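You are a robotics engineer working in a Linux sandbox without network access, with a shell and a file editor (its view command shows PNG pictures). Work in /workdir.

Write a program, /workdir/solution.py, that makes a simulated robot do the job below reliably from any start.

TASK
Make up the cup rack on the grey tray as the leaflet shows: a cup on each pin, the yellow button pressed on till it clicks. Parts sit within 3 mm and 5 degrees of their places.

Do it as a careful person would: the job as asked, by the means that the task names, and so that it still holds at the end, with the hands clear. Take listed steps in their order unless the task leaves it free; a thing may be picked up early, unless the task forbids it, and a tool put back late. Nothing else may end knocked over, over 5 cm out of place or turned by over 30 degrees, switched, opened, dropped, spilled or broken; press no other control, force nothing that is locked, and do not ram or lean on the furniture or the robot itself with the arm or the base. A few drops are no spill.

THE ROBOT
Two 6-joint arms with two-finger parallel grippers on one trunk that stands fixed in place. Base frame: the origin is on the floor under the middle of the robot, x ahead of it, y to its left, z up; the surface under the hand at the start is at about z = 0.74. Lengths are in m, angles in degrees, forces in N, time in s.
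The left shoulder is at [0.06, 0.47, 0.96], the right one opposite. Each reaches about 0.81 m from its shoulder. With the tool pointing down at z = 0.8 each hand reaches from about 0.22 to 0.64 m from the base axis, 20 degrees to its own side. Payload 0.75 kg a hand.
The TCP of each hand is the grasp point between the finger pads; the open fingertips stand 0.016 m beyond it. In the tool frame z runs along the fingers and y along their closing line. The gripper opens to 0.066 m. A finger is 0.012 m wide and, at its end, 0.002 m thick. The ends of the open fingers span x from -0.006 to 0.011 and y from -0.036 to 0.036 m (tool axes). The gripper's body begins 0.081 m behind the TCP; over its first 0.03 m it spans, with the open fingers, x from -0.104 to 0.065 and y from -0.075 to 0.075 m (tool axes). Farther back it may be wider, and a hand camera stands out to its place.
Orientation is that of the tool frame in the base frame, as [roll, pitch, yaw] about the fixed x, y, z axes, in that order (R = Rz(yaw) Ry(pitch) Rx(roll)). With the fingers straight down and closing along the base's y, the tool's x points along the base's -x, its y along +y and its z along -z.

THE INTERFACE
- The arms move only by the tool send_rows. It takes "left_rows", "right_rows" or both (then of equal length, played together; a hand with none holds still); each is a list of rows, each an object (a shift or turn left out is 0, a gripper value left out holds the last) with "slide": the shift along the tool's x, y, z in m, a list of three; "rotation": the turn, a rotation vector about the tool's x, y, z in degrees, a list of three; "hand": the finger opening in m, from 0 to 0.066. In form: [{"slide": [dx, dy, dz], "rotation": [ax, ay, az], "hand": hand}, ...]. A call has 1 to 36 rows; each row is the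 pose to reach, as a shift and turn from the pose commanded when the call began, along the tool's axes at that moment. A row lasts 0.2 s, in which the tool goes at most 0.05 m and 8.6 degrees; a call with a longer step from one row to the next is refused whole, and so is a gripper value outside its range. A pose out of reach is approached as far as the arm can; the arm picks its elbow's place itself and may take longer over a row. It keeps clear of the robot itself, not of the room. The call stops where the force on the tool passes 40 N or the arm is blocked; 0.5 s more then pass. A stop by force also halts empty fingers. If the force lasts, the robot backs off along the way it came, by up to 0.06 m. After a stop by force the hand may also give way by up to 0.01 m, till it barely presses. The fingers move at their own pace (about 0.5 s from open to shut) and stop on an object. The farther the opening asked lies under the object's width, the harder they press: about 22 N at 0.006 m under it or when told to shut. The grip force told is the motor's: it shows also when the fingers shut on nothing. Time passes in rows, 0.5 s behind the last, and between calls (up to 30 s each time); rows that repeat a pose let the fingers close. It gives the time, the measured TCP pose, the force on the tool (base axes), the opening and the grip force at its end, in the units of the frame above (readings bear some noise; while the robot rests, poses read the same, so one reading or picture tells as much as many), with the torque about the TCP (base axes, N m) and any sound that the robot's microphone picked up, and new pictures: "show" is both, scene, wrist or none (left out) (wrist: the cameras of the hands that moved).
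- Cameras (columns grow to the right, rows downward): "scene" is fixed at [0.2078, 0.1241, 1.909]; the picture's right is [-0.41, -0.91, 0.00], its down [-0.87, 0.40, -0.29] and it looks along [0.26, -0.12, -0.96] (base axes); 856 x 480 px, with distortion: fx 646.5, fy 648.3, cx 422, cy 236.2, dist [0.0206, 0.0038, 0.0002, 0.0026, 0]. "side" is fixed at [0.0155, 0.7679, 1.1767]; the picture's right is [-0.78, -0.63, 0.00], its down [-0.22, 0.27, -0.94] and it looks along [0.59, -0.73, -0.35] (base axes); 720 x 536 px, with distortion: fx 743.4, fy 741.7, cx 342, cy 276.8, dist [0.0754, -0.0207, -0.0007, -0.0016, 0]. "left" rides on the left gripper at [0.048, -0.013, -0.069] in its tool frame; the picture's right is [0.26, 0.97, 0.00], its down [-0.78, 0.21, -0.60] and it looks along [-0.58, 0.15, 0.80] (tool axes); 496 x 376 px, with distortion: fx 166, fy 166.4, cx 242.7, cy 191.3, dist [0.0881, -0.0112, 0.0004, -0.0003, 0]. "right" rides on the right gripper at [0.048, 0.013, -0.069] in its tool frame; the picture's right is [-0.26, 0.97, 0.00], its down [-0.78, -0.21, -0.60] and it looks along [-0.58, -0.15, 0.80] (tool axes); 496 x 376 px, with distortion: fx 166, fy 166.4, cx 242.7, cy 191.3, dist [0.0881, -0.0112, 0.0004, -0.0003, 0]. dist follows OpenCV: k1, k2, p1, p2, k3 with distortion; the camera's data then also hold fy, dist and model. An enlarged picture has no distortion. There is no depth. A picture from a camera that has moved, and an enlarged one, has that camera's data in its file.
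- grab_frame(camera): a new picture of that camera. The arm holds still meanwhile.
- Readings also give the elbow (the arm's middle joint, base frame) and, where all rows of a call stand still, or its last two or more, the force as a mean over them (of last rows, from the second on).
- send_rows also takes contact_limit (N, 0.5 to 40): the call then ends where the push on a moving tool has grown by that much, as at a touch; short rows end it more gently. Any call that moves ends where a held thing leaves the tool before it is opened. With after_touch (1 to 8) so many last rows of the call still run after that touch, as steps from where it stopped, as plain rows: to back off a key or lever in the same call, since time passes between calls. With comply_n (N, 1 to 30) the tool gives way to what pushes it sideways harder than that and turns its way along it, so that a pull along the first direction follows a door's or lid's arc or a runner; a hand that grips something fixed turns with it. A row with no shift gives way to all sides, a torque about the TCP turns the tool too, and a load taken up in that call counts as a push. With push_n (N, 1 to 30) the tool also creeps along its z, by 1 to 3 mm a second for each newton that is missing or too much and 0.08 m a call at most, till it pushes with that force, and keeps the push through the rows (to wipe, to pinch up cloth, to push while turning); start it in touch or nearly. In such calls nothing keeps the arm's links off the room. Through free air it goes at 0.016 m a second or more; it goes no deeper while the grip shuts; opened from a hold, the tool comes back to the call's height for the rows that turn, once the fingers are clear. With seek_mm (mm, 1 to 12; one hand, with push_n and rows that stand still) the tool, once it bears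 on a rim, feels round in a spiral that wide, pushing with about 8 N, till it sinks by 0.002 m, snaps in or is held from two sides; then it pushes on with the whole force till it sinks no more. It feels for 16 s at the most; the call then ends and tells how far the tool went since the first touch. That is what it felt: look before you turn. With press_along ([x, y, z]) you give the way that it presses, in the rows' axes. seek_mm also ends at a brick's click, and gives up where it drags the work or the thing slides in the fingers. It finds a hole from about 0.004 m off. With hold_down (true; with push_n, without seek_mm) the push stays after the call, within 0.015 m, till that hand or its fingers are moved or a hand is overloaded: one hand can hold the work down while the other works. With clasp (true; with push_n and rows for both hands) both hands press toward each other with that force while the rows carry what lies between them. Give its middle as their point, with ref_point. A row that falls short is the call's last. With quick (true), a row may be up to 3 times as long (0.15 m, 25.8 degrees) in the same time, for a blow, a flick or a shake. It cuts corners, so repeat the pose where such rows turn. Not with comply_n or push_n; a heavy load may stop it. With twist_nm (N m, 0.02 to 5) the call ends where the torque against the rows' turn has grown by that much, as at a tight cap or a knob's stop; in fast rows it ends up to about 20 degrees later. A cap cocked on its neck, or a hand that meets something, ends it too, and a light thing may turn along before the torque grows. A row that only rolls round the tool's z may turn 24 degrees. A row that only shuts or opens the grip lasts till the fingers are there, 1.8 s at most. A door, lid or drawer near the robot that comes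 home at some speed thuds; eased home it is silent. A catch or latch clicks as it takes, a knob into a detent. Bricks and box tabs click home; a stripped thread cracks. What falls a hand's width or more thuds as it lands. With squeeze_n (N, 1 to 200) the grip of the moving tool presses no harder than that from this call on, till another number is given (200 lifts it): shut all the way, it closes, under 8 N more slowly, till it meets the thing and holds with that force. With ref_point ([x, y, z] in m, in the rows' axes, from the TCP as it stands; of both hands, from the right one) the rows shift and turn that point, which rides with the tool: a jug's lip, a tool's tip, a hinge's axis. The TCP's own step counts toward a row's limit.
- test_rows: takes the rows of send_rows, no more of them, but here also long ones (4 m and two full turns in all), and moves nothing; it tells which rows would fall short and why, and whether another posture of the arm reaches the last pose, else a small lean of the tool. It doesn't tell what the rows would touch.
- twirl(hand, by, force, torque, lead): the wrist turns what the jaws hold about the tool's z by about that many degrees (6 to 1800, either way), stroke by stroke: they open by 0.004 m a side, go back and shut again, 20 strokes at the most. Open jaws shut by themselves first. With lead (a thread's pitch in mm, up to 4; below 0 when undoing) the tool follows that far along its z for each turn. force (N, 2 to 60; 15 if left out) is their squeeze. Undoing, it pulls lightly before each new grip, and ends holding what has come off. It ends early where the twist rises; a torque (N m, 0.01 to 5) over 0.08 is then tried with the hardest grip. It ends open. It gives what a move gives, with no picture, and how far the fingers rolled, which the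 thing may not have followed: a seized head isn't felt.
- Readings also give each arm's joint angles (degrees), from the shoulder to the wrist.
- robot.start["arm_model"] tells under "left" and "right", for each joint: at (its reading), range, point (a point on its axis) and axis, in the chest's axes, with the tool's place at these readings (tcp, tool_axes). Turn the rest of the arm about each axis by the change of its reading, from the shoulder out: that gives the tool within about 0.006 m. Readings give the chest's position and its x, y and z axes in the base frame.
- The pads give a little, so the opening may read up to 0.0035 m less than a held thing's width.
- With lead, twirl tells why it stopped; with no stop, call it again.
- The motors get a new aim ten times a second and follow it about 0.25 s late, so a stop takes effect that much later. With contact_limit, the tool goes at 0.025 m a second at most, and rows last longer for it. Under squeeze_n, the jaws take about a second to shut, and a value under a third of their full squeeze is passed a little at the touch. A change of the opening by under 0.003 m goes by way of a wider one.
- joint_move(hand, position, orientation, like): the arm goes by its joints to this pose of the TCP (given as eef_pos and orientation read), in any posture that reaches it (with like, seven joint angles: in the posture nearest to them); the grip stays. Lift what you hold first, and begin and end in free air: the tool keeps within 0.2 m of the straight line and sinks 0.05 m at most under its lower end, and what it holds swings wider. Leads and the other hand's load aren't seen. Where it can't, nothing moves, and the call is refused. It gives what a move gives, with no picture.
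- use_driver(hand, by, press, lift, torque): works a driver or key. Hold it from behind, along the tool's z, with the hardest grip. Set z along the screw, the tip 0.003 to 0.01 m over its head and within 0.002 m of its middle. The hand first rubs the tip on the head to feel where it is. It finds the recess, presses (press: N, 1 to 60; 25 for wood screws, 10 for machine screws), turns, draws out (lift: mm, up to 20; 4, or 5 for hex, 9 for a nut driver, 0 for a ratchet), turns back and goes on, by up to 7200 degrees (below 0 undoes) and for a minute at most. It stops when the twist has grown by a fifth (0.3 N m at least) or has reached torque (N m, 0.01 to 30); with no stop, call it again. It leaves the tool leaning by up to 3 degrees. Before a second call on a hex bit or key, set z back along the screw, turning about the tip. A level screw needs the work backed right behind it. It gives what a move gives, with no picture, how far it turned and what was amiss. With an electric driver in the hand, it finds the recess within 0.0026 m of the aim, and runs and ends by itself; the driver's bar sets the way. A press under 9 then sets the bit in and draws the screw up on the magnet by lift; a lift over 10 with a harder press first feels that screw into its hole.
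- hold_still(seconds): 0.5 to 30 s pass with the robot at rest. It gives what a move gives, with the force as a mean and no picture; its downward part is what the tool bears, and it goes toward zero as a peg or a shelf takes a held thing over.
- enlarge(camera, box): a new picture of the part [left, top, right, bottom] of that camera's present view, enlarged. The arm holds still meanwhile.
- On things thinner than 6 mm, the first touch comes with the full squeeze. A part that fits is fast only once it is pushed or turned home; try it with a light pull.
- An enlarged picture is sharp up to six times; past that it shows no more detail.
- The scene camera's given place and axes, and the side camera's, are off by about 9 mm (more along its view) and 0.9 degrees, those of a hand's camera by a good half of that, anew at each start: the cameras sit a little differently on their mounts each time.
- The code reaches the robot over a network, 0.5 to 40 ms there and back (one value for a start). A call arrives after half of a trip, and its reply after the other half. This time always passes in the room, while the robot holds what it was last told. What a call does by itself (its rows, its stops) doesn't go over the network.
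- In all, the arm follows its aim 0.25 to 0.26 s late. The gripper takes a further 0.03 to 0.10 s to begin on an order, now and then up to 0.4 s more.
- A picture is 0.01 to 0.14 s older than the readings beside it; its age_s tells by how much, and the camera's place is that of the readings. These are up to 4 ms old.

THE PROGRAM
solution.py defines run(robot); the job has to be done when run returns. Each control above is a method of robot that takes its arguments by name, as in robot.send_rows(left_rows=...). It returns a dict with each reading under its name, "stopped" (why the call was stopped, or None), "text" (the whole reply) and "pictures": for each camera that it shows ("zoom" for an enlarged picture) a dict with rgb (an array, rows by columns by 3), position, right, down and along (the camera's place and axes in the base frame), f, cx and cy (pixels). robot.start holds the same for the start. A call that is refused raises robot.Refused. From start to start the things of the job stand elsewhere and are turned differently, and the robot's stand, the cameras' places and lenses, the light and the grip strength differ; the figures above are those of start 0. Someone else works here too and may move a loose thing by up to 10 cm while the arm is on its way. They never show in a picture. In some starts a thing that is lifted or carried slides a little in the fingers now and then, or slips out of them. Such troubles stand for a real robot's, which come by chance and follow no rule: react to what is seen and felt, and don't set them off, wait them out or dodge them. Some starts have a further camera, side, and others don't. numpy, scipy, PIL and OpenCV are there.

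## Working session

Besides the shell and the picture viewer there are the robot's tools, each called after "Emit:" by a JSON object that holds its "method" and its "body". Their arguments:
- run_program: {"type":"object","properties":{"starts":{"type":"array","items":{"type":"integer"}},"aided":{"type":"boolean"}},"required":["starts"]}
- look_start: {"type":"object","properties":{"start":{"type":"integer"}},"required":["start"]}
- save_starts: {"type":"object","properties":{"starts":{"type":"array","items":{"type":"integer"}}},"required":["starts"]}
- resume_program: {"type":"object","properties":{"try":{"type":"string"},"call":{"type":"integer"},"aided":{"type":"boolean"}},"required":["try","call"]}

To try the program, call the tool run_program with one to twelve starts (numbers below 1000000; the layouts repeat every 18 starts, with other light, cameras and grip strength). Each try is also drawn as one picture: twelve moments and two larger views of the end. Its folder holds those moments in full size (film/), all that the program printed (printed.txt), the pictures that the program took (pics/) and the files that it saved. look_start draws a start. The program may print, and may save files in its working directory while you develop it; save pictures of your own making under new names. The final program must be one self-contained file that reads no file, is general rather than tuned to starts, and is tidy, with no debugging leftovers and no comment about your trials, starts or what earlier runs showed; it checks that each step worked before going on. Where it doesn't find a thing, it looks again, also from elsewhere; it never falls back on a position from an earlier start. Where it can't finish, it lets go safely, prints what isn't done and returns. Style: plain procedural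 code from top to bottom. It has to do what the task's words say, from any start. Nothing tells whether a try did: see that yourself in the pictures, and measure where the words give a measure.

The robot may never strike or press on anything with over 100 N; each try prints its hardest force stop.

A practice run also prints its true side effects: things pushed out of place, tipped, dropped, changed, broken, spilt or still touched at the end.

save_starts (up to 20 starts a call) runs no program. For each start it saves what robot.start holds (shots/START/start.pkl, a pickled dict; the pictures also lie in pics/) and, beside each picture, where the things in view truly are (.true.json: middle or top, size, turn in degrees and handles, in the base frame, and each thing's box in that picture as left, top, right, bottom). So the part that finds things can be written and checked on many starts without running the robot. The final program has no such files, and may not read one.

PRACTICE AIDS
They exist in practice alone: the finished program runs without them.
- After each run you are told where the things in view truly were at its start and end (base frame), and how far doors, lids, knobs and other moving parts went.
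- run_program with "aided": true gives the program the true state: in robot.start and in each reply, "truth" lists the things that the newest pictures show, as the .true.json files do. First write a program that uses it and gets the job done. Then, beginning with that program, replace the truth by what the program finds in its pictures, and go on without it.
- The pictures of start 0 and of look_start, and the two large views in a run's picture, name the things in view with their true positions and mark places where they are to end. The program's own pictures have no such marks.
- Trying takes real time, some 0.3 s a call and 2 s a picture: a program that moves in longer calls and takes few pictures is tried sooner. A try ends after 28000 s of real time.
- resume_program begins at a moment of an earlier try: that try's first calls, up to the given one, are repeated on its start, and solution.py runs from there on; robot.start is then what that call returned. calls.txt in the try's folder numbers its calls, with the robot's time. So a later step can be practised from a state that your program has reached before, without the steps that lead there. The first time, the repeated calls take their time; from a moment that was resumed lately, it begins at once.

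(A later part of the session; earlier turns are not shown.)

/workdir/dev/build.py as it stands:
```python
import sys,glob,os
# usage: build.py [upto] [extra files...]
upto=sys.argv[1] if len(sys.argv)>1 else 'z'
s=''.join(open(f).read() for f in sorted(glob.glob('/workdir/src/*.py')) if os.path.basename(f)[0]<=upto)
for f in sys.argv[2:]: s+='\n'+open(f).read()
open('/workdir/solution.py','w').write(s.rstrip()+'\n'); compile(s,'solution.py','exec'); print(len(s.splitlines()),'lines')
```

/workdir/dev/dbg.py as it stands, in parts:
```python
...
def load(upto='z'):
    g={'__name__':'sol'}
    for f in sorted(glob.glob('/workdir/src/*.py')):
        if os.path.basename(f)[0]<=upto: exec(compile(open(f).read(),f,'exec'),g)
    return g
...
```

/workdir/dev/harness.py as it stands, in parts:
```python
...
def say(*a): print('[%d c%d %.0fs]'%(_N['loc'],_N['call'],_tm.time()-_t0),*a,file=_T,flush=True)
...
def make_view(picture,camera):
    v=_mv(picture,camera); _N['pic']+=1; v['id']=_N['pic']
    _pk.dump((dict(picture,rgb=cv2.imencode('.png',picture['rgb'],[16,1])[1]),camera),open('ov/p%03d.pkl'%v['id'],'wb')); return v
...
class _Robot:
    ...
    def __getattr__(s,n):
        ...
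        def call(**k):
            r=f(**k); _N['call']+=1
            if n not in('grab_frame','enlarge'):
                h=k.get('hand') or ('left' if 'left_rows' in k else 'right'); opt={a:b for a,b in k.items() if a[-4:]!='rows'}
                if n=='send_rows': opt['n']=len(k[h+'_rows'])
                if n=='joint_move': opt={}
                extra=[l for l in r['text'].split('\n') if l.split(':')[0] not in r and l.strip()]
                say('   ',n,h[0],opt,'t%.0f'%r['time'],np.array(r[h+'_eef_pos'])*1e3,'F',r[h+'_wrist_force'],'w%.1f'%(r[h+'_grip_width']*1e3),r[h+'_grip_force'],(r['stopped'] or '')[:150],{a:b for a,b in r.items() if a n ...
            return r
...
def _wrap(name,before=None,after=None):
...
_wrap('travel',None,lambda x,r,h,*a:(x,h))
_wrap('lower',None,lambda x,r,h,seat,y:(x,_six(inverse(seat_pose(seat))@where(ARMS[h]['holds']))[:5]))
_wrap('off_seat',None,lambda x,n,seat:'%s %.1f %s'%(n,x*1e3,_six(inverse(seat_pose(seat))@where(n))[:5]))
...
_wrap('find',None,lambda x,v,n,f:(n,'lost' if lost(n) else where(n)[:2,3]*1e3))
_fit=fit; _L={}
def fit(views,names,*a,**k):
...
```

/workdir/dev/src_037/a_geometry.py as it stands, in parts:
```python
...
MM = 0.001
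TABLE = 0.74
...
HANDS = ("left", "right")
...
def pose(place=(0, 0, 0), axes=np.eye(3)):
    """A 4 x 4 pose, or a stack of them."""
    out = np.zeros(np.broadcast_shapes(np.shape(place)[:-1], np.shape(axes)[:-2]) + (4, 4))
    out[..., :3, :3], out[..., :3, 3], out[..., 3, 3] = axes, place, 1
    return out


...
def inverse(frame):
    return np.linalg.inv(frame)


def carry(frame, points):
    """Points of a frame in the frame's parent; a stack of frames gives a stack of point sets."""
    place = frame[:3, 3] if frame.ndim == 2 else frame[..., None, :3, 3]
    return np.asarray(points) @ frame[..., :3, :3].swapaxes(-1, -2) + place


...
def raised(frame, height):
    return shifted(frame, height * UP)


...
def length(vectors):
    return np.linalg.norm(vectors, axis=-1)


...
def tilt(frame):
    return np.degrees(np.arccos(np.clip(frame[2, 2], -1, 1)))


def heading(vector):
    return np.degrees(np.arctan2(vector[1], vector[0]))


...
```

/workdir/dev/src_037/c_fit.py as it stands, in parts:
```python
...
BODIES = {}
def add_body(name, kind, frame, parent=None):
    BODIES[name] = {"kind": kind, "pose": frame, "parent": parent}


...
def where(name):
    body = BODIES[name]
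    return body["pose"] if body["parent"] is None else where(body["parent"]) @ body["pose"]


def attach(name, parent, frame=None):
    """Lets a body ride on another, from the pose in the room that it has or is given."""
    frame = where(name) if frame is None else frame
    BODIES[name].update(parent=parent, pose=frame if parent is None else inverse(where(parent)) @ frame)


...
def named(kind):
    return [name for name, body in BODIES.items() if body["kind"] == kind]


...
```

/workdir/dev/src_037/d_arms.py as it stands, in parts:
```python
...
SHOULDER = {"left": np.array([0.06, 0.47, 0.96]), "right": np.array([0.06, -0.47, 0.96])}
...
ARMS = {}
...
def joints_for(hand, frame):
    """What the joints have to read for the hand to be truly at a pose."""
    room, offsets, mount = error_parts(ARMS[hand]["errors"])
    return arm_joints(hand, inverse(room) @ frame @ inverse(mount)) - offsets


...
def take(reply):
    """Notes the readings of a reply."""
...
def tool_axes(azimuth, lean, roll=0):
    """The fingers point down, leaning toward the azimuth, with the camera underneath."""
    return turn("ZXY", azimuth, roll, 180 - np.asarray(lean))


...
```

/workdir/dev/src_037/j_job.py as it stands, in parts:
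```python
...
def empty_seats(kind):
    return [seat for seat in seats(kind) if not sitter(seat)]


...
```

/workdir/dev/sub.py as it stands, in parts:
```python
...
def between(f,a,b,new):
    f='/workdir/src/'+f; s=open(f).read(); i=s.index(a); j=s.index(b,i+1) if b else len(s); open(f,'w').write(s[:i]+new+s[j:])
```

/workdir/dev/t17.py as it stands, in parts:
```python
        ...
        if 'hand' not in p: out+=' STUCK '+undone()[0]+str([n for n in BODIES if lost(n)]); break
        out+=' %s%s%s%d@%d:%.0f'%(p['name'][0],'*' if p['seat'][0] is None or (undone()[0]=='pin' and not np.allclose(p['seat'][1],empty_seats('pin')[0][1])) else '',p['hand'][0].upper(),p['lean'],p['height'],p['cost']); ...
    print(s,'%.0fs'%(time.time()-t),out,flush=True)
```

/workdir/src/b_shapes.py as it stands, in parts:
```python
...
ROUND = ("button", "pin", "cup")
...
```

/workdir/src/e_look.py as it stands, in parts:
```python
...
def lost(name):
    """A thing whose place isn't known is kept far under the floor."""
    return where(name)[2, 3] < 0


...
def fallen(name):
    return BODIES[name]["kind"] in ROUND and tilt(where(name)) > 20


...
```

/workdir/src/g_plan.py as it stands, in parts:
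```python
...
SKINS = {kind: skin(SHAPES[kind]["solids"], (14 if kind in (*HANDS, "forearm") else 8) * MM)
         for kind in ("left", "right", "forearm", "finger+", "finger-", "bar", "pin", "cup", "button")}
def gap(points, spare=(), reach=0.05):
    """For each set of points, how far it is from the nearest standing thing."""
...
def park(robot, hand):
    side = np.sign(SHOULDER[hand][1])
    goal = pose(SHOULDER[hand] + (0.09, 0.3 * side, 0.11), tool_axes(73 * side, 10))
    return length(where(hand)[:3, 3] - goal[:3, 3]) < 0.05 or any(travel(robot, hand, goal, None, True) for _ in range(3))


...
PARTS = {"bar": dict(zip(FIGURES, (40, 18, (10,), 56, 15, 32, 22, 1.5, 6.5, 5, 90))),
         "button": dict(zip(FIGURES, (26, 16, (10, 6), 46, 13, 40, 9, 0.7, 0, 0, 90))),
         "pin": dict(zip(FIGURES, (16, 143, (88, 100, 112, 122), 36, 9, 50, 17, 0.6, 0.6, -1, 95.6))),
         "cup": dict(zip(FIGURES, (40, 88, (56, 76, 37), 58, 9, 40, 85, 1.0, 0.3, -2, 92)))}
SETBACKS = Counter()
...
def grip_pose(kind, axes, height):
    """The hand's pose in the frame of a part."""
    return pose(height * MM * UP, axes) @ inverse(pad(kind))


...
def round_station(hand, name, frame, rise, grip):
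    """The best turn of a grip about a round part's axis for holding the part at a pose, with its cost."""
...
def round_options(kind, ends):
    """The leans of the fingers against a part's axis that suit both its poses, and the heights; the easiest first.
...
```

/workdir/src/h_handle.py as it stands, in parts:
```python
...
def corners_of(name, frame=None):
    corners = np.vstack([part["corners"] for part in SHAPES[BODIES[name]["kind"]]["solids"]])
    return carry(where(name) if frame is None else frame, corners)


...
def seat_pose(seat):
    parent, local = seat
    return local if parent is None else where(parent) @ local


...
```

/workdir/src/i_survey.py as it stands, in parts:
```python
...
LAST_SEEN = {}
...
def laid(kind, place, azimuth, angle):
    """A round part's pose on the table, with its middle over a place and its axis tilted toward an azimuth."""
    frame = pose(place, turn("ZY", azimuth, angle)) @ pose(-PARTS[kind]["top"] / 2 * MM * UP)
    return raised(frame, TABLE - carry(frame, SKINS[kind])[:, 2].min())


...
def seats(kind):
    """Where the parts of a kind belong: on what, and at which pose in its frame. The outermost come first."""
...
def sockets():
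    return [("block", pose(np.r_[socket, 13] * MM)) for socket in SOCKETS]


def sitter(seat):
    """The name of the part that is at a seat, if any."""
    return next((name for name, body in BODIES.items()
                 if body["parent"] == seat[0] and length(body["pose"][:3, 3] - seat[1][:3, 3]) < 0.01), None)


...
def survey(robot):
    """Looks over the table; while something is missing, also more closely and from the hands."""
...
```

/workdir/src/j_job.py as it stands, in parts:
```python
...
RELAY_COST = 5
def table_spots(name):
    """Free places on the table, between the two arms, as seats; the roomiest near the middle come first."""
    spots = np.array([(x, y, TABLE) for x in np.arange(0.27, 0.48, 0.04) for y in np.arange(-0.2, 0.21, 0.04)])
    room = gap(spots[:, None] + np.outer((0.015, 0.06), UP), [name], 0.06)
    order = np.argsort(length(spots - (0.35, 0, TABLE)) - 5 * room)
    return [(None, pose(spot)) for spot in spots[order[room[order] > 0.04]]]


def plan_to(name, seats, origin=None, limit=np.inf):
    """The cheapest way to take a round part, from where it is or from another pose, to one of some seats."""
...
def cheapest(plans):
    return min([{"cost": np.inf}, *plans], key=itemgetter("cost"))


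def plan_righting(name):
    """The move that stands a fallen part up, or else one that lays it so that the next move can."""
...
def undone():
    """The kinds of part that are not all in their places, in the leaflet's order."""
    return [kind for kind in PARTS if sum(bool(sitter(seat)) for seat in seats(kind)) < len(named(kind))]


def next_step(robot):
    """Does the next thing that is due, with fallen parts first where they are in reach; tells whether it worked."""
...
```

```bash
cd /workdir; cat > dev/res.py <<'EOF'
import pickle, json
def run(robot):
    cases=json.load(open('/workdir/dev/case.json')); r,number=cases
    S=pickle.load(open('/workdir/runs/%s/states.pkl'%r,'rb')); e=[s for s in S if s[0]==number][0]
    BODIES.update(e[1]); ARMS.update(e[2])
    for n,p in e[-1].items(): BODIES[n]['pose']=p
    good=[s for s in S if s[0]<=number and s[5]=={} and all(b['pose'][2,3]>-1 and (b['kind'] not in ROUND or b['pose'][2,2]>.9) for b in s[1].values())][-1]
    p,c=pickle.load(open('/workdir/runs/%s/ov/p%03d.pkl'%(r,good[3][0]),'rb')); p['rgb']=cv2.imdecode(p['rgb'],1); LAST_SEEN['image']=make_view(p,c)['image']
    take(robot.hold_still(seconds=0.5))
    failures=0
    for _ in range(int(open('/workdir/dev/steps').read())):
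        survey(robot)
        if not undone() or failures>3: break
        failures=0 if next_step(robot) else failures+1
    for hand in HANDS: park(robot,hand)
    print(undone())
EOF
python3 - <<'EOF'
f='/workdir/dev/harness.py'; s=open(f).read()
s=s.replace("_wrap('lower',None,lambda x,r,h,seat,y:","_wrap('lower',None,lambda x,r,h,seat:")
s=s.replace("_fit=fit; _L={}","""_wrap('changed_places',None,lambda x,v:np.array(x)[:,:2].tolist() if x else x)
def _att(T): return '%s az %.0f tilt %.0f'%(T[:3,3]*1e3,heading(T[:3,2]),tilt(T))
_tp=try_pose
def try_pose(v,n,f,th):
    r=_tp(v,n,f,th)
    if th: say('<< try_pose',n,'%.2f'%r[0],_att(r[1]),'from',_att(f))
    return r
_tr=trim
def trim(robot,hand,point,target,within):
    c=_N['call']; e=length((carry(where(hand),point)-target)[:2]); _N['quiet']=1; _tr(robot,hand,point,target,within); _N['quiet']=0
    if _N['call']>c: say('      trim %.1f -> %.1f in %d'%(e*1e3,length((carry(where(hand),point)-target)[:2])*1e3,_N['call']-c),'z %.1f'%((carry(where(hand),point)-target)[2]*1e3))
_wrap('plumb',None,lambda x,r,h,seat:'lean %.1f'%tilt(inverse(seat_pose(seat))@where(ARMS[h]['holds'])))
_fit=fit; _L={}""")
s=s.replace("if n not in('grab_frame','enlarge'):","if n not in('grab_frame','enlarge') and not(_N.get('quiet') and not r['stopped']):")
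open(f,'w').write(s)
f='/workdir/dev/t17.py'; s=open(f).read()
s=s.replace("empty_seats('pin')[0][1]","[q for q in seats('pin') if not sitter(q)][0][1]")
open(f,'w').write(s)
EOF
cd dev; python3 t17.py 0 1 2 3 5 9 14 | cut -c1-200; cd ..; for r in 123 125 126; do grep "== survey" runs/027_start$r/trace.txt | grep "LOST \['" | head -1 | cut -c1-20; done; grep "== survey" runs/026_start35/trace.txt | grep "LOST \['" | head -1 | cut -c1-20; ls runs/026_start35
```

```text
0 7s  b*R12@10:12 bL20@10:2 p*R20@88:5 pL20@88:0 pR20@88:0 pR33@88:1 pR20@88:0 pR20@88:1 cL20@56:0 c*L20@56:5 cR20@56:0 cL20@56:1 cL37@76:4 cL27@76:2
1 3s  bR5@10:2 pR20@88:0 pR20@88:1 pR20@88:1 pR20@88:1 pR20@88:1 cR20@56:1 cR33@76:2 c*L20@56:6 cR20@56:1 cL41@76:4 cL27@56:1
2 5s  bL12@10:3 pL20@88:0 pL33@88:1 pL37@88:3 pL41@88:5 pR33@88:1 cL20@56:0 cL20@56:1 cL12@56:1 cL5@56:1 cL20@56:1
3 3s  bR12@10:3 pR20@88:0 pR20@88:1 pR20@88:1 pR27@88:1 pR20@88:0 cR20@76:1 c*L20@56:6 cR20@56:1 cL44@76:5 cL20@56:0 cL33@76:2
5 4s  bR37@10:7 p*R20@88:5 pL20@88:0 pR20@88:0 pR33@88:1 pR20@88:1 pR20@88:1 cL20@56:0 c*L20@56:5 cR20@56:0 cL20@56:1 cL37@76:4 cL27@76:2
9 4s  bR37@10:6 p*R20@88:5 pL20@88:0 pR20@88:0 pR33@88:1 pR20@88:0 pR20@88:1 cL20@56:0 cR41@76:5 cL12@56:1 cL37@76:4 cL27@76:1
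14 4s  b*R47@10:19 bL20@10:2 p*R20@88:6 pL27@88:0 p*R20@88:6 pL27@88:1 pR41@88:4 pR27@88:0 pR20@88:0 cL20@56:0 cL5@56:1 cL12@56:1 cL20@56:1 cL33@76:2
[156 c527 1010s] == 
[226 c607 1140s] == 
[149 c510 944s] == s
[51 c178 400s] == su
calls.txt
end.pkl
film
film.png
ov
pics
printed.txt
solution.py
states.pkl
trace.txt
```

```bash
cd /workdir/dev; cat > t25.py <<'EOF'
# righting plans for random fallen parts
from dbg import *
import time
g=load('z'); globals().update({k:v for k,v in g.items() if k!='__name__'})
S=pickle.load(open('/workdir/runs/027_start123/states.pkl','rb')); e=[s for s in S if s[0]==int(sys.argv[2])][0]
BODIES.update(e[1]); ARMS.update(e[2]); name=sys.argv[1]; kind=BODIES[name]['kind']; R=np.random.default_rng(1)
print({n:b['parent'] for n,b in BODIES.items() if b['kind'] in PARTS})
k=0
while k<int(sys.argv[3]):
    p=np.array([R.uniform(.24,.62),R.uniform(-.3,.4),TABLE]); az=R.uniform(0,360); attach(name,None,laid(kind,p,az,float(sys.argv[4]) if sys.argv[4:] else PARTS[kind]['lies']))
    if gap(carry(raised(where(name),.004),SKINS[kind])[None],[name])[0]<.003: continue
    k+=1; out=''; t=time.time()
    for _ in range(4):
        if not fallen(name): break
        pl=plan_righting(name)
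        if 'hand' not in pl: out+=' STUCK'; break
        F=seat_pose(pl['seat']); h=pl['hand']
        out+=' | %s l%d@%d c%.0f q4,5: %s>%s to %s %s'%(h[0],pl['lean'],pl['height'],pl['cost'],joints_for(h,where(name)@pl['grip'])[3:5].astype(int),joints_for(h,F@pl['hold'])[3:5].astype(int),pl['seat'][0] or '','%.2f,%.2f'%tuple(F[:2,3])+(' az%.0f'%heading(F[:3,2]) if tilt(F)>20 else ''))
        attach(name,pl['seat'][0],F)
    print('%.2f %.2f az%3.0f %.0fs'%(p[0],p[1],az,time.time()-t),out,flush=True)
EOF
python3 t25.py "cup 3" 156 30 | cut -c1-190
```

```text
Still running in the background as job /tmp/bash_jobs.1000/a38cee7b6e3b (pid 7948).
```

```bash
cat /tmp/bash_jobs.1000/a38cee7b6e3b/stdout; nproc; top -b -n1 | head -12
```

```text
2
top - 18:37:24 up  8:44,  0 users,  load average: 1.38, 1.23, 0.72
Tasks: 83 total, 2 running, 81 sleep, 0 d-sleep, 0 stopped, 0 zombie
%Cpu(s): 50.0 us,  0.0 sy,  0.0 ni, 50.0 id,  0.0 wa,  0.0 hi,  0.0 si,  0.0 st 
MiB Mem :   3984.7 total,   3506.3 free,    454.4 used,    277.1 buff/cache     
MiB Swap:      0.0 total,      0.0 free,      0.0 used.   3530.3 avail Mem 

  PID USER      PR  NI    VIRT    RES    SHR S  %CPU  %MEM     TIME+ COMMAND
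 7951 agent     20   0  495844 122740  45648 R  99.0   3.0  13:00.25 python3.13
    1 root      10 -10   67636  14504  10036 S   0.0   0.4   1:47.55 process_a+
    2 root      20   0       0      0      0 S   0.0   0.0   0:00.00 kthreadd
    3 root      20   0       0      0      0 S   0.0   0.0   0:00.00 pool_work+
    4 root       0 -20       0      0      0 I   0.0   0.0   0:00.00 kworker/R+
```

```bash
kill -- -$(cat /tmp/bash_jobs.1000/a38cee7b6e3b/pid); cd /workdir/dev; timeout 200 python3 -m cProfile -s cumtime t25.py "cup 3" 156 3 > /tmp/o.txt; head -30 /tmp/o.txt | cut -c1-190
```

```text
{'bar': 'tray', 'button': 'tray', 'pin 1': 'bar', 'cup 1': 'pin 3', 'pin 2': 'bar', 'cup 2': 'pin 5', 'pin 3': 'bar', 'cup 3': None, 'pin 4': 'bar', 'cup 4': 'pin 4', 'pin 5': 'bar', 'cup 5'
0.43 0.37 az 52 2s  | l l47@56 c5 q4,5: [-33  81]>[-44  29] to  0.35,-0.16
0.60 -0.08 az152 39s  STUCK
```

```bash
cd /workdir/dev; cat > e3.py <<'EOF'
from sub import *
between('g_plan.py','def plan_round(','# At long reach','''def seat_pose(seat):
    """A seat is a body, or None for the table, and a pose in that body's frame."""
    parent, local = seat
    return local if parent is None else where(parent) @ local


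def depth_of(kind, seat):
    """How far a part goes down into or onto a seat."""
    return PARTS[kind]["depth"] * MM if seat[0] else 0


def in_range(hand, frame, slant):
    return length((frame[:3, 3] - SHOULDER[hand])[:2]) < 0.61 + 0.21 * np.sin(np.radians(slant))


def plan_round(name, origin, seats, tolls=None):
    """The cheapest way for one hand to take a round part from a pose to one of some seats, which may each cost a toll."""
    kind, best = BODIES[name]["kind"], {"cost": np.inf}
    goals = sorted(zip(tolls or [0] * len(seats), map(seat_pose, seats), seats), key=itemgetter(0))
    for base, lean, height, slants in round_options(kind, (origin, goals[0][1])) if goals else ():
        grip = grip_pose(kind, tool_axes(0, lean), height)
        for hand in HANDS:
            cost = base + SETBACKS[name, hand] + 2 * SETBACKS[name, hand, lean]
            near = [goal for goal in goals if in_range(hand, goal[1], slants[1]) and cost + goal[0] < best["cost"] - 0.3]
            if not near or not in_range(hand, origin, slants[0]):
                continue
            take_cost, take_grip = round_station(hand, name, origin, PARTS[kind]["lift"] * MM, grip)
            for toll, frame, seat in near:
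                if cost + take_cost + toll < best["cost"] - 0.2:
                    put_cost, hold = round_station(hand, name, frame, depth_of(kind, seat) + 20 * MM, grip)
                    if cost + take_cost + toll + put_cost < best["cost"]:
                        best = {"cost": cost + take_cost + toll + put_cost, "hand": hand, "name": name, "seat": seat,
                                "height": height, "lean": lean, "grip": take_grip, "hold": hold}
    return best


''')
between('h_handle.py','def seat_pose','def over_seat','')
between('h_handle.py','def depth_of','def off_seat','')
between('j_job.py','def plan_to(','def cheapest','')
between('j_job.py','def plan_righting','def mount_bar','''def plan_relay(names, relays, goals):
    """The first of two moves that take one of some like parts to a goal."""
    tolls = [RELAY_COST + plan_round(names[0], seat_pose(relay), goals)["cost"] for relay in relays]
    return cheapest(plan_round(name, where(name), relays, tolls) for name in names)


def plan_righting(name):
    """The move that stands a fallen part up, or else one that lays it so that the next move can."""
    kind, spots = BODIES[name]["kind"], table_spots(name)
    goals = spots[:36:3]
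    if kind == "pin":
        goals = [seat for seat in seats(kind) * (undone()[0] == kind) + sockets() if not lost(seat[0]) and not sitter(seat)]
    best = plan_round(name, where(name), goals)
    if best["cost"] < RELAY_COST + 7:
        return best
    frames = [laid(kind, frame[:3, 3], azimuth, PARTS[kind]["lies"])
              for _, frame in spots[:24:6] for azimuth in range(0, 360, 45)]
    relays = [(None, frame) for frame in frames if gap(corners_of(name, raised(frame, 0.01))[None], [name])[0] > 0.02]
    return cheapest([best, plan_relay([name], relays, goals)])


def plan_clearing():
    """A move to a free place for a cup that would be hard to get at behind the full rack, if there is one."""
    add_body("full rack", "full rack", pose(), "tray")
    cups = [name for name in named("cup") if not lost(name) and not fallen(name) and not BODIES[name]["parent"]]
    hard = [name for name in cups if plan_round(name, where(name), [(None, where(name))])["cost"] > 8 and SETBACKS[name] < 2]
    del BODIES["full rack"]
    return cheapest(plan_round(name, where(name), table_spots(name)[:3]) for name in hard)


def plan_next(kind):
    """The move that fills the outermost empty seat; where no hand reaches both ends, the first half of it."""
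    order = seats(kind)
    if kind == "pin" and not any(map(sitter, order)):
        best = plan_clearing()
        if "hand" in best:
            SETBACKS[best["name"]] += 1
            return best
    first = next(number for number, seat in enumerate(order) if not sitter(seat))
    goal, later = order[first], order[first + 1:]
    loose = [name for name in named(kind) if not lost(name) and not fallen(name) and name not in map(sitter, order)]
    passing = [sitter(seat) for seat in later if kind == "pin" and sitter(seat)]
    best = cheapest(plan_round(name, where(name), [goal]) for name in loose + passing)
    if best["cost"] < RELAY_COST + 2 or not loose:
        return best
    relays = [seat for seat in later[::-1] if not sitter(seat)][:2] if kind == "pin" else table_spots(loose[0])[:4]
    return cheapest([best, plan_relay(loose, relays, [goal])])


''')
EOF
python3 e3.py; python3 t17.py 0 5 14 | cut -c1-200;  timeout 400 python3 t25.py "cup 3" 156 30 > /tmp/o.txt; cut -c1-190 /tmp/o.txt
```

```text
0 7s  b*R12@10:12 bL20@10:2 p*R20@88:5 pL20@88:0 pR20@88:0 pR33@88:1 pR20@88:0 pR20@88:1 cL20@56:0 c*L20@56:5 cR20@56:0 cL20@56:1 cL37@76:4 cL27@76:2
5 6s  bR37@10:7 p*R20@88:5 pL20@88:0 pR20@88:0 pR33@88:1 pR20@88:1 pR20@88:1 cL20@56:0 c*L20@56:5 cR20@56:0 cL20@56:1 cL37@76:4 cL27@76:2
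14 4s  b*R47@10:19 bL20@10:2 p*R20@88:6 pL27@88:0 p*R20@88:6 pL27@88:1 pR41@88:4 pR27@88:0 pR20@88:0 cL20@56:0 cL5@56:1 cL12@56:1 cL20@56:1 cL33@76:2
{'bar': 'tray', 'button': 'tray', 'pin 1': 'bar', 'cup 1': 'pin 3', 'pin 2': 'bar', 'cup 2': 'pin 5', 'pin 3': 'bar', 'cup 3': None, 'pin 4': 'bar', 'cup 4': 'pin 4', 'pin 5': 'bar', 'cup 5'
0.43 0.37 az 52 1s  | l l47@56 c5 q4,5: [-33  81]>[-44  29] to  0.35,-0.16
0.60 -0.08 az152 32s  STUCK
0.25 0.23 az194 32s  | l l109@56 c11 q4,5: [-27  40]>[24 47] to  0.28,0.09 az45 | l l47@56 c6 q4,5: [-51  64]>[-44  29] to  0.35,-0.16
0.37 0.25 az109 1s  | l l47@56 c7 q4,5: [-105   40]>[-44  29] to  0.35,-0.16
0.32 -0.12 az270 1s  | r l47@56 c7 q4,5: [90 39]>[20 24] to  0.31,0.20
0.35 0.04 az353 30s  | l l115@56 c11 q4,5: [28 36]>[27 55] to  0.28,0.09 az45 | l l47@56 c6 q4,5: [-51  64]>[-44  29] to  0.35,-0.16
0.61 0.21 az195 1s  | l l47@56 c6 q4,5: [67 36]>[-44  29] to  0.35,-0.16
0.35 -0.19 az349 30s  | r l115@56 c11 q4,5: [-42  30]>[-9 41] to  0.28,0.05 az45 | l l47@56 c6 q4,5: [-51  64]>[-44  29] to  0.35,-0.16
0.54 0.13 az330 30s  | l l109@56 c12 q4,5: [-30  47]>[24 47] to  0.28,0.09 az45 | l l47@56 c6 q4,5: [-51  64]>[-44  29] to  0.35,-0.16
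0.26 0.07 az165 29s  | l l109@56 c11 q4,5: [-17  62]>[24 47] to  0.28,0.09 az45 | l l47@56 c6 q4,5: [-51  64]>[-44  29] to  0.35,-0.16
0.26 0.15 az307 1s  | l l55@56 c6 q4,5: [-3 93]>[-59  72] to  0.31,0.08
0.30 0.27 az246 1s  | l l55@56 c7 q4,5: [22 72]>[-59  72] to  0.31,0.08
0.31 -0.24 az308 1s  | r l-51@56 c7 q4,5: [38 65]>[61 38] to  0.31,0.16
0.57 0.31 az170 1s  | l l55@56 c8 q4,5: [85 20]>[-59  72] to  0.31,0.08
0.34 -0.30 az232 1s  | r l55@56 c8 q4,5: [89 39]>[72 49] to  0.31,0.08
0.51 0.28 az101 1s  | l l47@56 c6 q4,5: [-66  49]>[-44  29] to  0.35,-0.16
0.32 0.15 az290 1s  | r l55@56 c7 q4,5: [38 38]>[72 49] to  0.31,0.08
0.61 -0.19 az174 29s  | r l-79@37 c15 q4,5: [ 1 56]>[-4 53] to  0.31,0.12 az-90 | r l47@56 c6 q4,5: [75 29]>[20 24] to  0.31,0.20
0.25 0.17 az331 1s  | l l-47@56 c7 q4,5: [-12  95]>[-45  28] to  0.35,-0.16
0.55 0.32 az238 1s  | l l47@56 c6 q4,5: [54 61]>[-44  29] to  0.35,-0.16
0.33 0.24 az 76 1s  | l l47@56 c6 q4,5: [-68  50]>[-44  29] to  0.35,-0.16
0.30 -0.04 az114 1s  | l l55@56 c9 q4,5: [-77  15]>[-59  72] to  0.31,0.08
0.24 -0.12 az152 28s  | r l115@56 c11 q4,5: [27 52]>[-9 41] to  0.28,0.05 az45 | l l47@56 c6 q4,5: [-51  64]>[-44  29] to  0.35,-0.16
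0.28 0.14 az137 27s  | l l109@56 c11 q4,5: [ 5 68]>[24 47] to  0.28,0.09 az45 | l l47@56 c6 q4,5: [-51  64]>[-44  29] to  0.35,-0.16
0.52 0.16 az155 1s  | l l55@56 c7 q4,5: [73 22]>[-59  72] to  0.31,0.08
0.57 0.14 az292 27s  | l l109@56 c11 q4,5: [-2 45]>[24 47] to  0.28,0.09 az45 | l l47@56 c6 q4,5: [-51  64]>[-44  29] to  0.35,-0.16
0.37 0.08 az 71 1s  | l l47@56 c7 q4,5: [-68  48]>[-44  29] to  0.35,-0.16
0.62 -0.13 az 92 30s  | r l121@37 c16 q4,5: [26 58]>[-5 31] to  0.28,0.09 az45 | l l47@56 c6 q4,5: [-51  64]>[-44  29] to  0.35,-0.16
0.27 -0.12 az275 1s  | r l47@56 c7 q4,5: [95 40]>[20 24] to  0.31,0.20
0.40 0.17 az164 1s  | l l-44@56 c8 q4,5: [103  39]>[-27  25] to  0.35,-0.16
```

```bash
cd /workdir; echo '["027_start123",156]' > dev/case.json; echo 12 > dev/steps; python3 dev/build.py z dev/res.py dev/harness.py; sed -n 525,530p runs/027_start123/calls.txt | cut -c1-120
```

```text
2048 lines
525 756.0 s grab_frame
526 756.3 s enlarge
527 756.4 s enlarge
528 756.6 s enlarge
529 756.8 s enlarge
530 757.0 s enlarge
```

Emit:
{"method": "resume_program", "body": {"try": "027_start123", "call": 527}}

```text
start 123: the program ran to its end; ended at 944 s after 120 calls; force stops 0; side effects: none; picture: runs/038_start123/film.png
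truly, at the start (base frame, m): rack bar middle [0.631, -0.083, 0.749], turned -92.0 degrees; mandrel pin middle [0.43, -0.366, 0.824], turned -120.0 degrees; trimmed cup middle [0.499, 0.386, 0.784], turned -47.0 degrees; mandrel pin middle [0.482, -0.396, 0.824], turned -120.0 degrees; trimmed cup middle [0.522, 0.22, 0.784], turned -130.0 degrees; mandrel pin middle [0.534, -0.426, 0.824], turned -120.0 degrees; trimmed cup middle [0.398, 0.271, 0.784], turned -52.0 degrees; mandrel pin middle [0.426, -0.433, 0.824], turned -120.0 degrees; trimmed cup middle [0.337, -0.007, 0.784], turned 97.0 degrees; mandrel pin middle [0.478, -0.463, 0.824], turned -120.0 degrees; trimmed cup middle [0.643, 0.143, 0.784], turned -123.0 degrees; lot button middle [0.309, -0.208, 0.748], turned -170.0 degrees; grey set-up tray middle [0.488, -0.09, 0.761], turned -90.0 degrees; pin block middle [0.467, -0.422, 0.755], turned -120.0 degrees
truly, at the end (base frame, m): rack bar middle [0.488, -0.09, 0.769], turned -90.0 degrees; mandrel pin middle [0.489, -0.161, 0.832], turned -128.0 degrees; trimmed cup middle [0.489, 0.049, 0.863], turned -80.0 degrees; mandrel pin middle [0.488, 0.049, 0.832], turned -95.0 degrees; trimmed cup middle [0.489, -0.162, 0.863], turned -137.0 degrees; mandrel pin middle [0.488, -0.021, 0.832], turned -56.0 degrees; trimmed cup middle [0.489, -0.021, 0.863], turned -106.0 degrees; mandrel pin middle [0.488, -0.23, 0.832], turned -101.0 degrees; trimmed cup middle [0.487, -0.229, 0.863], turned 64.0 degrees; mandrel pin middle [0.488, -0.09, 0.832], turned -59.0 degrees; trimmed cup middle [0.487, -0.09, 0.863], turned -161.0 degrees; lot button middle [0.442, 0.015, 0.766], turned 162.0 degrees; brown mailer right front ear middle [0.376, 0.825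, 0.741], turned to -0.0 degrees (shut 90.0, open 0.0); core plate middle [0.443, -0.68, 0.749], turned -90.0 degrees; brown mailer front wall middle [0.375, 0.94, 0.741], turned to 0.0 degrees (shut 90.0, open 0.0)
truly, parts that move: brown mailer right front ear turns from 90 (shut) to 0 (open) degrees: -0 at the start, -0 to -0 on the way, -0 at the end; brown mailer front wall turns from 90 (shut) to 0 (open) degrees: 0 at the start, 0 to 0 on the way, 0 at the end; brown mailer right inner wall turns from 90 (shut) to 0 (open) degrees: 0 at the start, 0 to 0 on the way, 0 at the end; brown mailer right wall top turns from 90 (shut) to 0 (open) degrees: 0 at the start, 0 to 0 on the way, 0 at the end
[]
```

```bash
cd /workdir; grep -v " err \|send_rows\|joint_move" runs/038_start123/trace.txt | cut -c1-200 | head -90
```

```text
[0 c1 753s]     hold_still r {'seconds': 0.5} t758 [ 165.5 -764.2 1076.9] F [0.2, -1.0, 0.3] w54.8 0.1   
[0 c2 755s] << changed_places [[0.5175000000000003, 0.20249999999997859], [0.4075000000000002, 0.27999999999997693]]
[1 c4 761s]   locate cup 3 0.76 step [ 0.9  0.2  0.3  0.1 -0.3 -0. ] sd [2.3 0.6 0.8 0.4 0.9 0. ] cup 3:94/0.8
[1 c4 761s] << try_pose cup 3 0.68 [476.4 221.6 761.6] az -28 tilt 91 from [476.4 221.5 761.5] az -28 tilt 91
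[2 c4 761s]   locate cup 3 0.76 step [ 0.8  0.1  0.3  0.  -0.3  0. ] sd [2.3 0.6 0.8 0.4 0.9 0. ] cup 3:94/0.8
[2 c4 761s] << try_pose cup 3 0.68 [476.4 221.6 761.6] az -28 tilt 91 from [476.4 221.5 761.5] az -28 tilt 91
[3 c4 761s]   locate cup 3 0.76 step [ 0.8  0.1  0.3  0.  -0.2  0. ] sd [2.3 0.6 0.8 0.4 0.9 0. ] cup 3:94/0.8
[3 c4 761s] << try_pose cup 3 0.68 [476.4 221.6 761.6] az -28 tilt 91 from [476.4 221.5 761.4] az -28 tilt 91
[4 c4 761s]   locate cup 3 0.55 step [ 0.5 -0.1 -0.2  0.1  0.5  0. ] sd [2.1 0.5 0.6 0.5 0.9 0. ] cup 3:115/0.6
[4 c4 761s] << try_pose cup 3 0.55 [556.5 183.2 762.1] az 156 tilt 92 from [556.6 183.1 762.6] az 156 tilt 93
[5 c4 761s]   locate cup 3 0.55 step [ 0.4  0.  -0.2  0.1  0.6  0. ] sd [2.1 0.5 0.6 0.5 0.9 0. ] cup 3:114/0.6
[5 c4 761s] << try_pose cup 3 0.55 [556.5 183.2 762.1] az 156 tilt 92 from [556.6 183.2 762.6] az 156 tilt 93
[6 c4 761s]   locate cup 3 0.55 step [ 0.4 -0.1 -0.2  0.1  0.6  0. ] sd [2.1 0.5 0.6 0.5 1.  0. ] cup 3:115/0.6
[6 c4 761s] << try_pose cup 3 0.55 [556.5 183.2 762.1] az 156 tilt 92 from [556.6 183.1 762.6] az 156 tilt 93
[7 c6 767s] == survey tray:118/0.65 leaflet:132/0.84 block:75/0.82 cup 1:79/0.88 cup 2:82/0.83 cup 4:79/0.92 cup 5:76/0.88 pin 1:110/0.75 button:70/0.70 LOST []
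[7 c6 797s] >> try_plan cost=10.9 hand=left name=cup 3 height=56 lean=109 seat None [278.9  88.9 762.5]
[7 c7 817s] << travel (True, 'left')
[8 c9 820s]   locate left 0.78 step [ 0.2 -0.1  1.6 -0.1 -0.   0. ] sd [1.1 1.1 0.8 0.3 0.3 0.3] tray:56/1.0 bar:6/0.2 pin 2:17/1.0 cup 3:245/0.7
[9 c14 824s]   locate left 0.74 step [-0.3 -0.2  0.6  0.1 -0.2 -0. ] sd [1.  1.  0.5 0.3 0.3 0.3] tray:6/1.0 cup 3:229/0.7
[9 c15 825s] << approach True
[9 c17 830s] << pick True
[10 c18 831s]   locate cup 3 0.74 step [ 0.3 -1.3  0.1 -0.4 -0.   0.1] sd [0.3 0.1 0.2 0.2 0.3 1.5] cup 3:114/0.8
[10 c19 838s] << travel (True, 'left')
[11 c21 840s]   locate cup 3 0.72 step [-0.   0.   2.9 -0.1  0.8 -0.1] sd [0.1 0.1 0.1 0.1 0.2 1.5] cup 3:192/0.7
[11 c21 840s] << SLID cup 3 True [-0.   0.   2.9 -0.1  0.8]
[12 c24 843s]   locate cup 3 0.70 step [ 0.  0.  0.  0. -0. -0.] sd [0.1 0.1 0.2 0.1 0.2 1.5] cup 3:200/0.7
[12 c25 845s] << centre True
[13 c29 849s]   locate cup 3 0.71 step [-0.6  0.1 -0.   0.1  0.6 -0. ] sd [0.1 0.1 0.1 0.1 0.2 1.5] cup 3:200/0.7
[13 c29 849s] << off_seat cup 3 1.6 [-0.9 -1.  -0.7  0.2  0.8]
[13 c29 849s] << lower (True, array([-0.9, -1. , -0.7,  0.2,  0.8]))
[14 c35 857s]   locate left 0.70 step [-1.6  0.7  0.9 -0.3 -0.  -0.1] sd [1.2 1.2 0.9 0.3 0.4 0.3] tray:53/0.6 button:44/0.6 pin 2:21/0.8 cup 3:245/0.8
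[14 c35 857s] << try_plan (True, 'cup 3')
[14 c37 865s] << travel (True, 'left')
[14 c38 867s] << changed_places [[0.3050000000000001, 0.12499999999998024], [0.4075000000000002, 0.27999999999997693]]
[15 c40 871s] == survey tray:118/0.65 leaflet:132/0.84 block:75/0.82 cup 3:28/0.92 cup 1:79/0.89 cup 2:82/0.83 cup 4:80/0.92 cup 5:76/0.87 pin 1:110/0.80 button:70/0.71 LOST []
[15 c40 872s] >> try_plan cost=5.7 hand=left name=cup 3 height=56 lean=47 seat None [ 350. -160.  740.]
[15 c41 878s] << travel (True, 'left')
[16 c43 881s]   locate left 0.94 step [ 1.2  0.6  0.4 -0.2  0.   0. ] sd [1.5 1.5 1.1 0.4 0.4 0.4] tray:14/1.0 cup 3:292/0.9
[17 c47 885s]   locate left 0.92 step [ 0.1  0.1  0.5  0.  -0.1 -0. ] sd [0.9 1.1 0.8 0.4 0.4 0.4] cup 3:246/0.9
[17 c48 886s] << approach True
[17 c50 892s] << pick True
[18 c51 894s]   locate cup 3 0.87 step [-0.2 -0.  -0.3 -0.1  0.2 -0. ] sd [0.2 0.2 0.1 0.2 0.6 1.5] cup 3:126/0.9
[18 c53 908s] << travel (True, 'left')
[19 c55 910s]   locate cup 3 0.87 step [ 0.2 -0.5 -0.2 -0.4 -0.2  0. ] sd [0.1 0.1 0.1 0.4 0.2 1.5] cup 3:191/0.9
[20 c55 910s]   locate left 0.72 step [ 0.8 -0.4 -0.5 -0.   0.   0.1] sd [0.7 0.8 0.9 0.3 0.2 0.2] tray:203/0.7 bar:53/0.8 cup 1:18/0.4 pin 3:70/0.9 pin 5:14/0.7
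[21 c58 914s]   locate cup 3 0.87 step [ 0.  -0.  -0.  -0.  -0.   0.1] sd [0.1 0.1 0.1 0.4 0.2 1.5] cup 3:193/0.9
[22 c58 915s]   locate left 0.79 step [-0.3 -0.  -0.2  0.1 -0.1 -0.1] sd [0.6 0.7 0.8 0.3 0.2 0.2] tray:161/0.8 bar:51/0.7 cup 1:9/0.6 pin 3:61/0.9 pin 5:9/1.0
[22 c60 917s] << centre True
[23 c64 924s]   locate cup 3 0.87 step [-0.   0.1  0.   0.1  0.   0. ] sd [0.1 0.1 0.1 0.4 0.2 1.5] cup 3:194/0.9
[24 c64 924s]   locate left 0.78 step [ 0.  -0.2 -0.1  0.  -0.   0. ] sd [0.6 0.8 0.9 0.3 0.2 0.2] tray:145/0.8 bar:50/0.8 pin 3:50/0.7
[24 c64 924s] << off_seat cup 3 2.2 [ 1.1 -2.  -0.2 -0.6 -0.2]
[24 c64 924s] << lower (True, array([ 1.1, -2. , -0.2, -0.6, -0.2]))
[25 c70 933s]   locate left 0.75 step [ 0.   0.1 -0.4 -0.1  0.2 -0.1] sd [0.6 0.7 0.6 0.1 0.1 0.1] tray:340/0.8 bar:101/0.8 block:107/0.8 cup 1:16/0.3 cup 2:11/0.9 pin 3:39/0.8 cup 3:282/0.8 pin 4:34/
[25 c70 933s] << try_plan (True, 'cup 3')
[25 c72 946s] << travel (True, 'left')
[25 c73 948s] << changed_places [[0.36000000000000015, -0.16500000000001358], [0.4075000000000002, 0.27999999999997693]]
[26 c75 952s] == survey tray:118/0.65 leaflet:132/0.84 block:75/0.82 cup 3:25/0.92 cup 1:79/0.87 cup 2:82/0.82 cup 4:80/0.91 cup 5:76/0.87 pin 1:111/0.75 button:70/0.70 LOST []
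[26 c75 952s] >> try_plan cost=1.6 hand=right name=cup 3 height=76 lean=27 seat pin 1 [ 0.  0. 58.]
[26 c76 958s] << travel (True, 'right')
[27 c78 961s]   locate right 0.69 step [-0.6  0.  -0.4 -0.1  0.1 -0. ] sd [0.7 0.8 0.4 0.1 0.1 0.2] tray:378/0.7 bar:120/0.8 button:18/0.8 pin 1:73/0.6 pin 2:14/0.5 cup 2:35/0.4 pin 3:39/0.8 cup 3:274
[28 c82 967s]   locate right 0.75 step [-0.1  0.1 -0.1  0.1  0.   0.1] sd [0.6 0.7 0.3 0.1 0.1 0.2] tray:299/0.8 bar:111/0.8 button:47/0.6 pin 1:88/0.7 pin 2:18/0.8 cup 2:23/0.6 pin 3:31/0.8 cup 3:299
[28 c83 968s] << approach True
[28 c85 974s] << pick True
[29 c86 976s]   locate cup 3 0.73 step [ 1.9  1.7  1.   1.3 -0.8  0.2] sd [0.3 0.3 0.3 0.4 0.4 1.5] cup 3:115/0.7
[29 c87 982s] << travel (True, 'right')
[30 c89 984s]   locate cup 3 0.80 step [-0.3  0.2 -0.4 -0.7  1.3  0.2] sd [0.1 0.1 0.2 0.2 0.2 1.5] cup 3:203/0.8
[31 c89 985s]   locate right 0.75 step [-1.  -0.6 -0.7  0.   0.1 -0. ] sd [1.  1.1 0.6 0.2 0.1 0.3] tray:172/0.8 bar:103/0.6 button:89/0.7 pin 1:214/0.8 pin 2:31/0.6 cup 4:45/0.9 cup 5:135/0.8
[32 c92 989s]   locate cup 3 0.82 step [ 0.1  0.  -0.2 -0.1  0.   0. ] sd [0.1 0.1 0.2 0.2 0.2 1.5] cup 3:203/0.8
[33 c92 990s]   locate right 0.76 step [-0.3 -0.2 -0.3  0.   0.   0. ] sd [0.9 1.1 0.6 0.2 0.1 0.3] tray:180/0.8 bar:97/0.6 button:59/0.7 pin 1:210/0.8 pin 2:38/0.6 cup 4:49/0.9 cup 5:145/0.8
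[33 c94 992s]       trim 2.1 -> 0.1 in 1 z -0.8
[33 c94 992s] << centre True
[33 c100 1009s]       trim 2.8 -> 0.6 in 4 z -2.3
[34 c102 1011s]   locate cup 3 0.82 step [-0.  -0.   0.1 -0.1 -0.   0. ] sd [0.1 0.1 0.2 0.1 0.1 1.5] cup 3:236/0.8
[35 c102 1011s]   locate right 0.76 step [-0.  -0.2  0.  -0.   0.1  0. ] sd [0.9 1.1 0.6 0.2 0.1 0.3] tray:163/0.8 bar:94/0.7 button:63/0.8 pin 1:78/0.8 pin 2:36/0.5 cup 4:80/0.9 cup 5:72/0.8
[35 c107 1024s]       trim 2.3 -> 0.4 in 4 z -3.8
[36 c109 1026s]   locate cup 3 0.83 step [-0.1 -0.1 -0.  -0.   0.   0. ] sd [0.1 0.2 0.1 0.1 0.1 1.5] cup 3:279/0.8
[37 c109 1026s]   locate right 0.72 step [ 0.1  0.2 -0.2  0.1  0.   0. ] sd [0.9 1.  0.5 0.2 0.1 0.2] tray:136/0.9 bar:98/0.6 button:87/0.8 pin 1:16/0.4 pin 2:48/0.6 cup 4:86/0.9 cup 5:99/0.7
[37 c109 1026s] << off_seat cup 3 2.3 [-0.   0.   2.3 -0.1  0.1]
[37 c109 1026s] << lower (True, array([-0. ,  0. ,  2.3, -0.1,  0.1]))
[38 c115 1036s]   locate right 0.77 step [ 0.2 -0.  -0.8  0.  -0.   0. ] sd [0.7 0.7 0.4 0.1 0.1 0.2] tray:187/0.8 bar:125/0.7 button:122/0.7 pin 1:27/0.5 pin 2:45/0.6 cup 3:271/0.9 cup 4:163/0.9 cup 
[38 c115 1036s] << off_seat cup 3 1.5 [ 1.3  0.4 -0.7 -0.2  0.2]
[38 c115 1036s] << try_plan (True, 'cup 3')
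[38 c117 1044s] << travel (True, 'right')
[38 c118 1046s] << changed_places [[0.5250000000000004, -0.04250000000001619], [0.36000000000000015, -0.16500000000001358]]
[39 c120 1048s] == survey tray:115/0.64 leaflet:132/0.84 block:75/0.82 cup 1:79/0.89 cup 2:82/0.83 cup 3:79/0.90 cup 4:79/0.92 cup 5:76/0.89 button:70/0.72 LOST []
```

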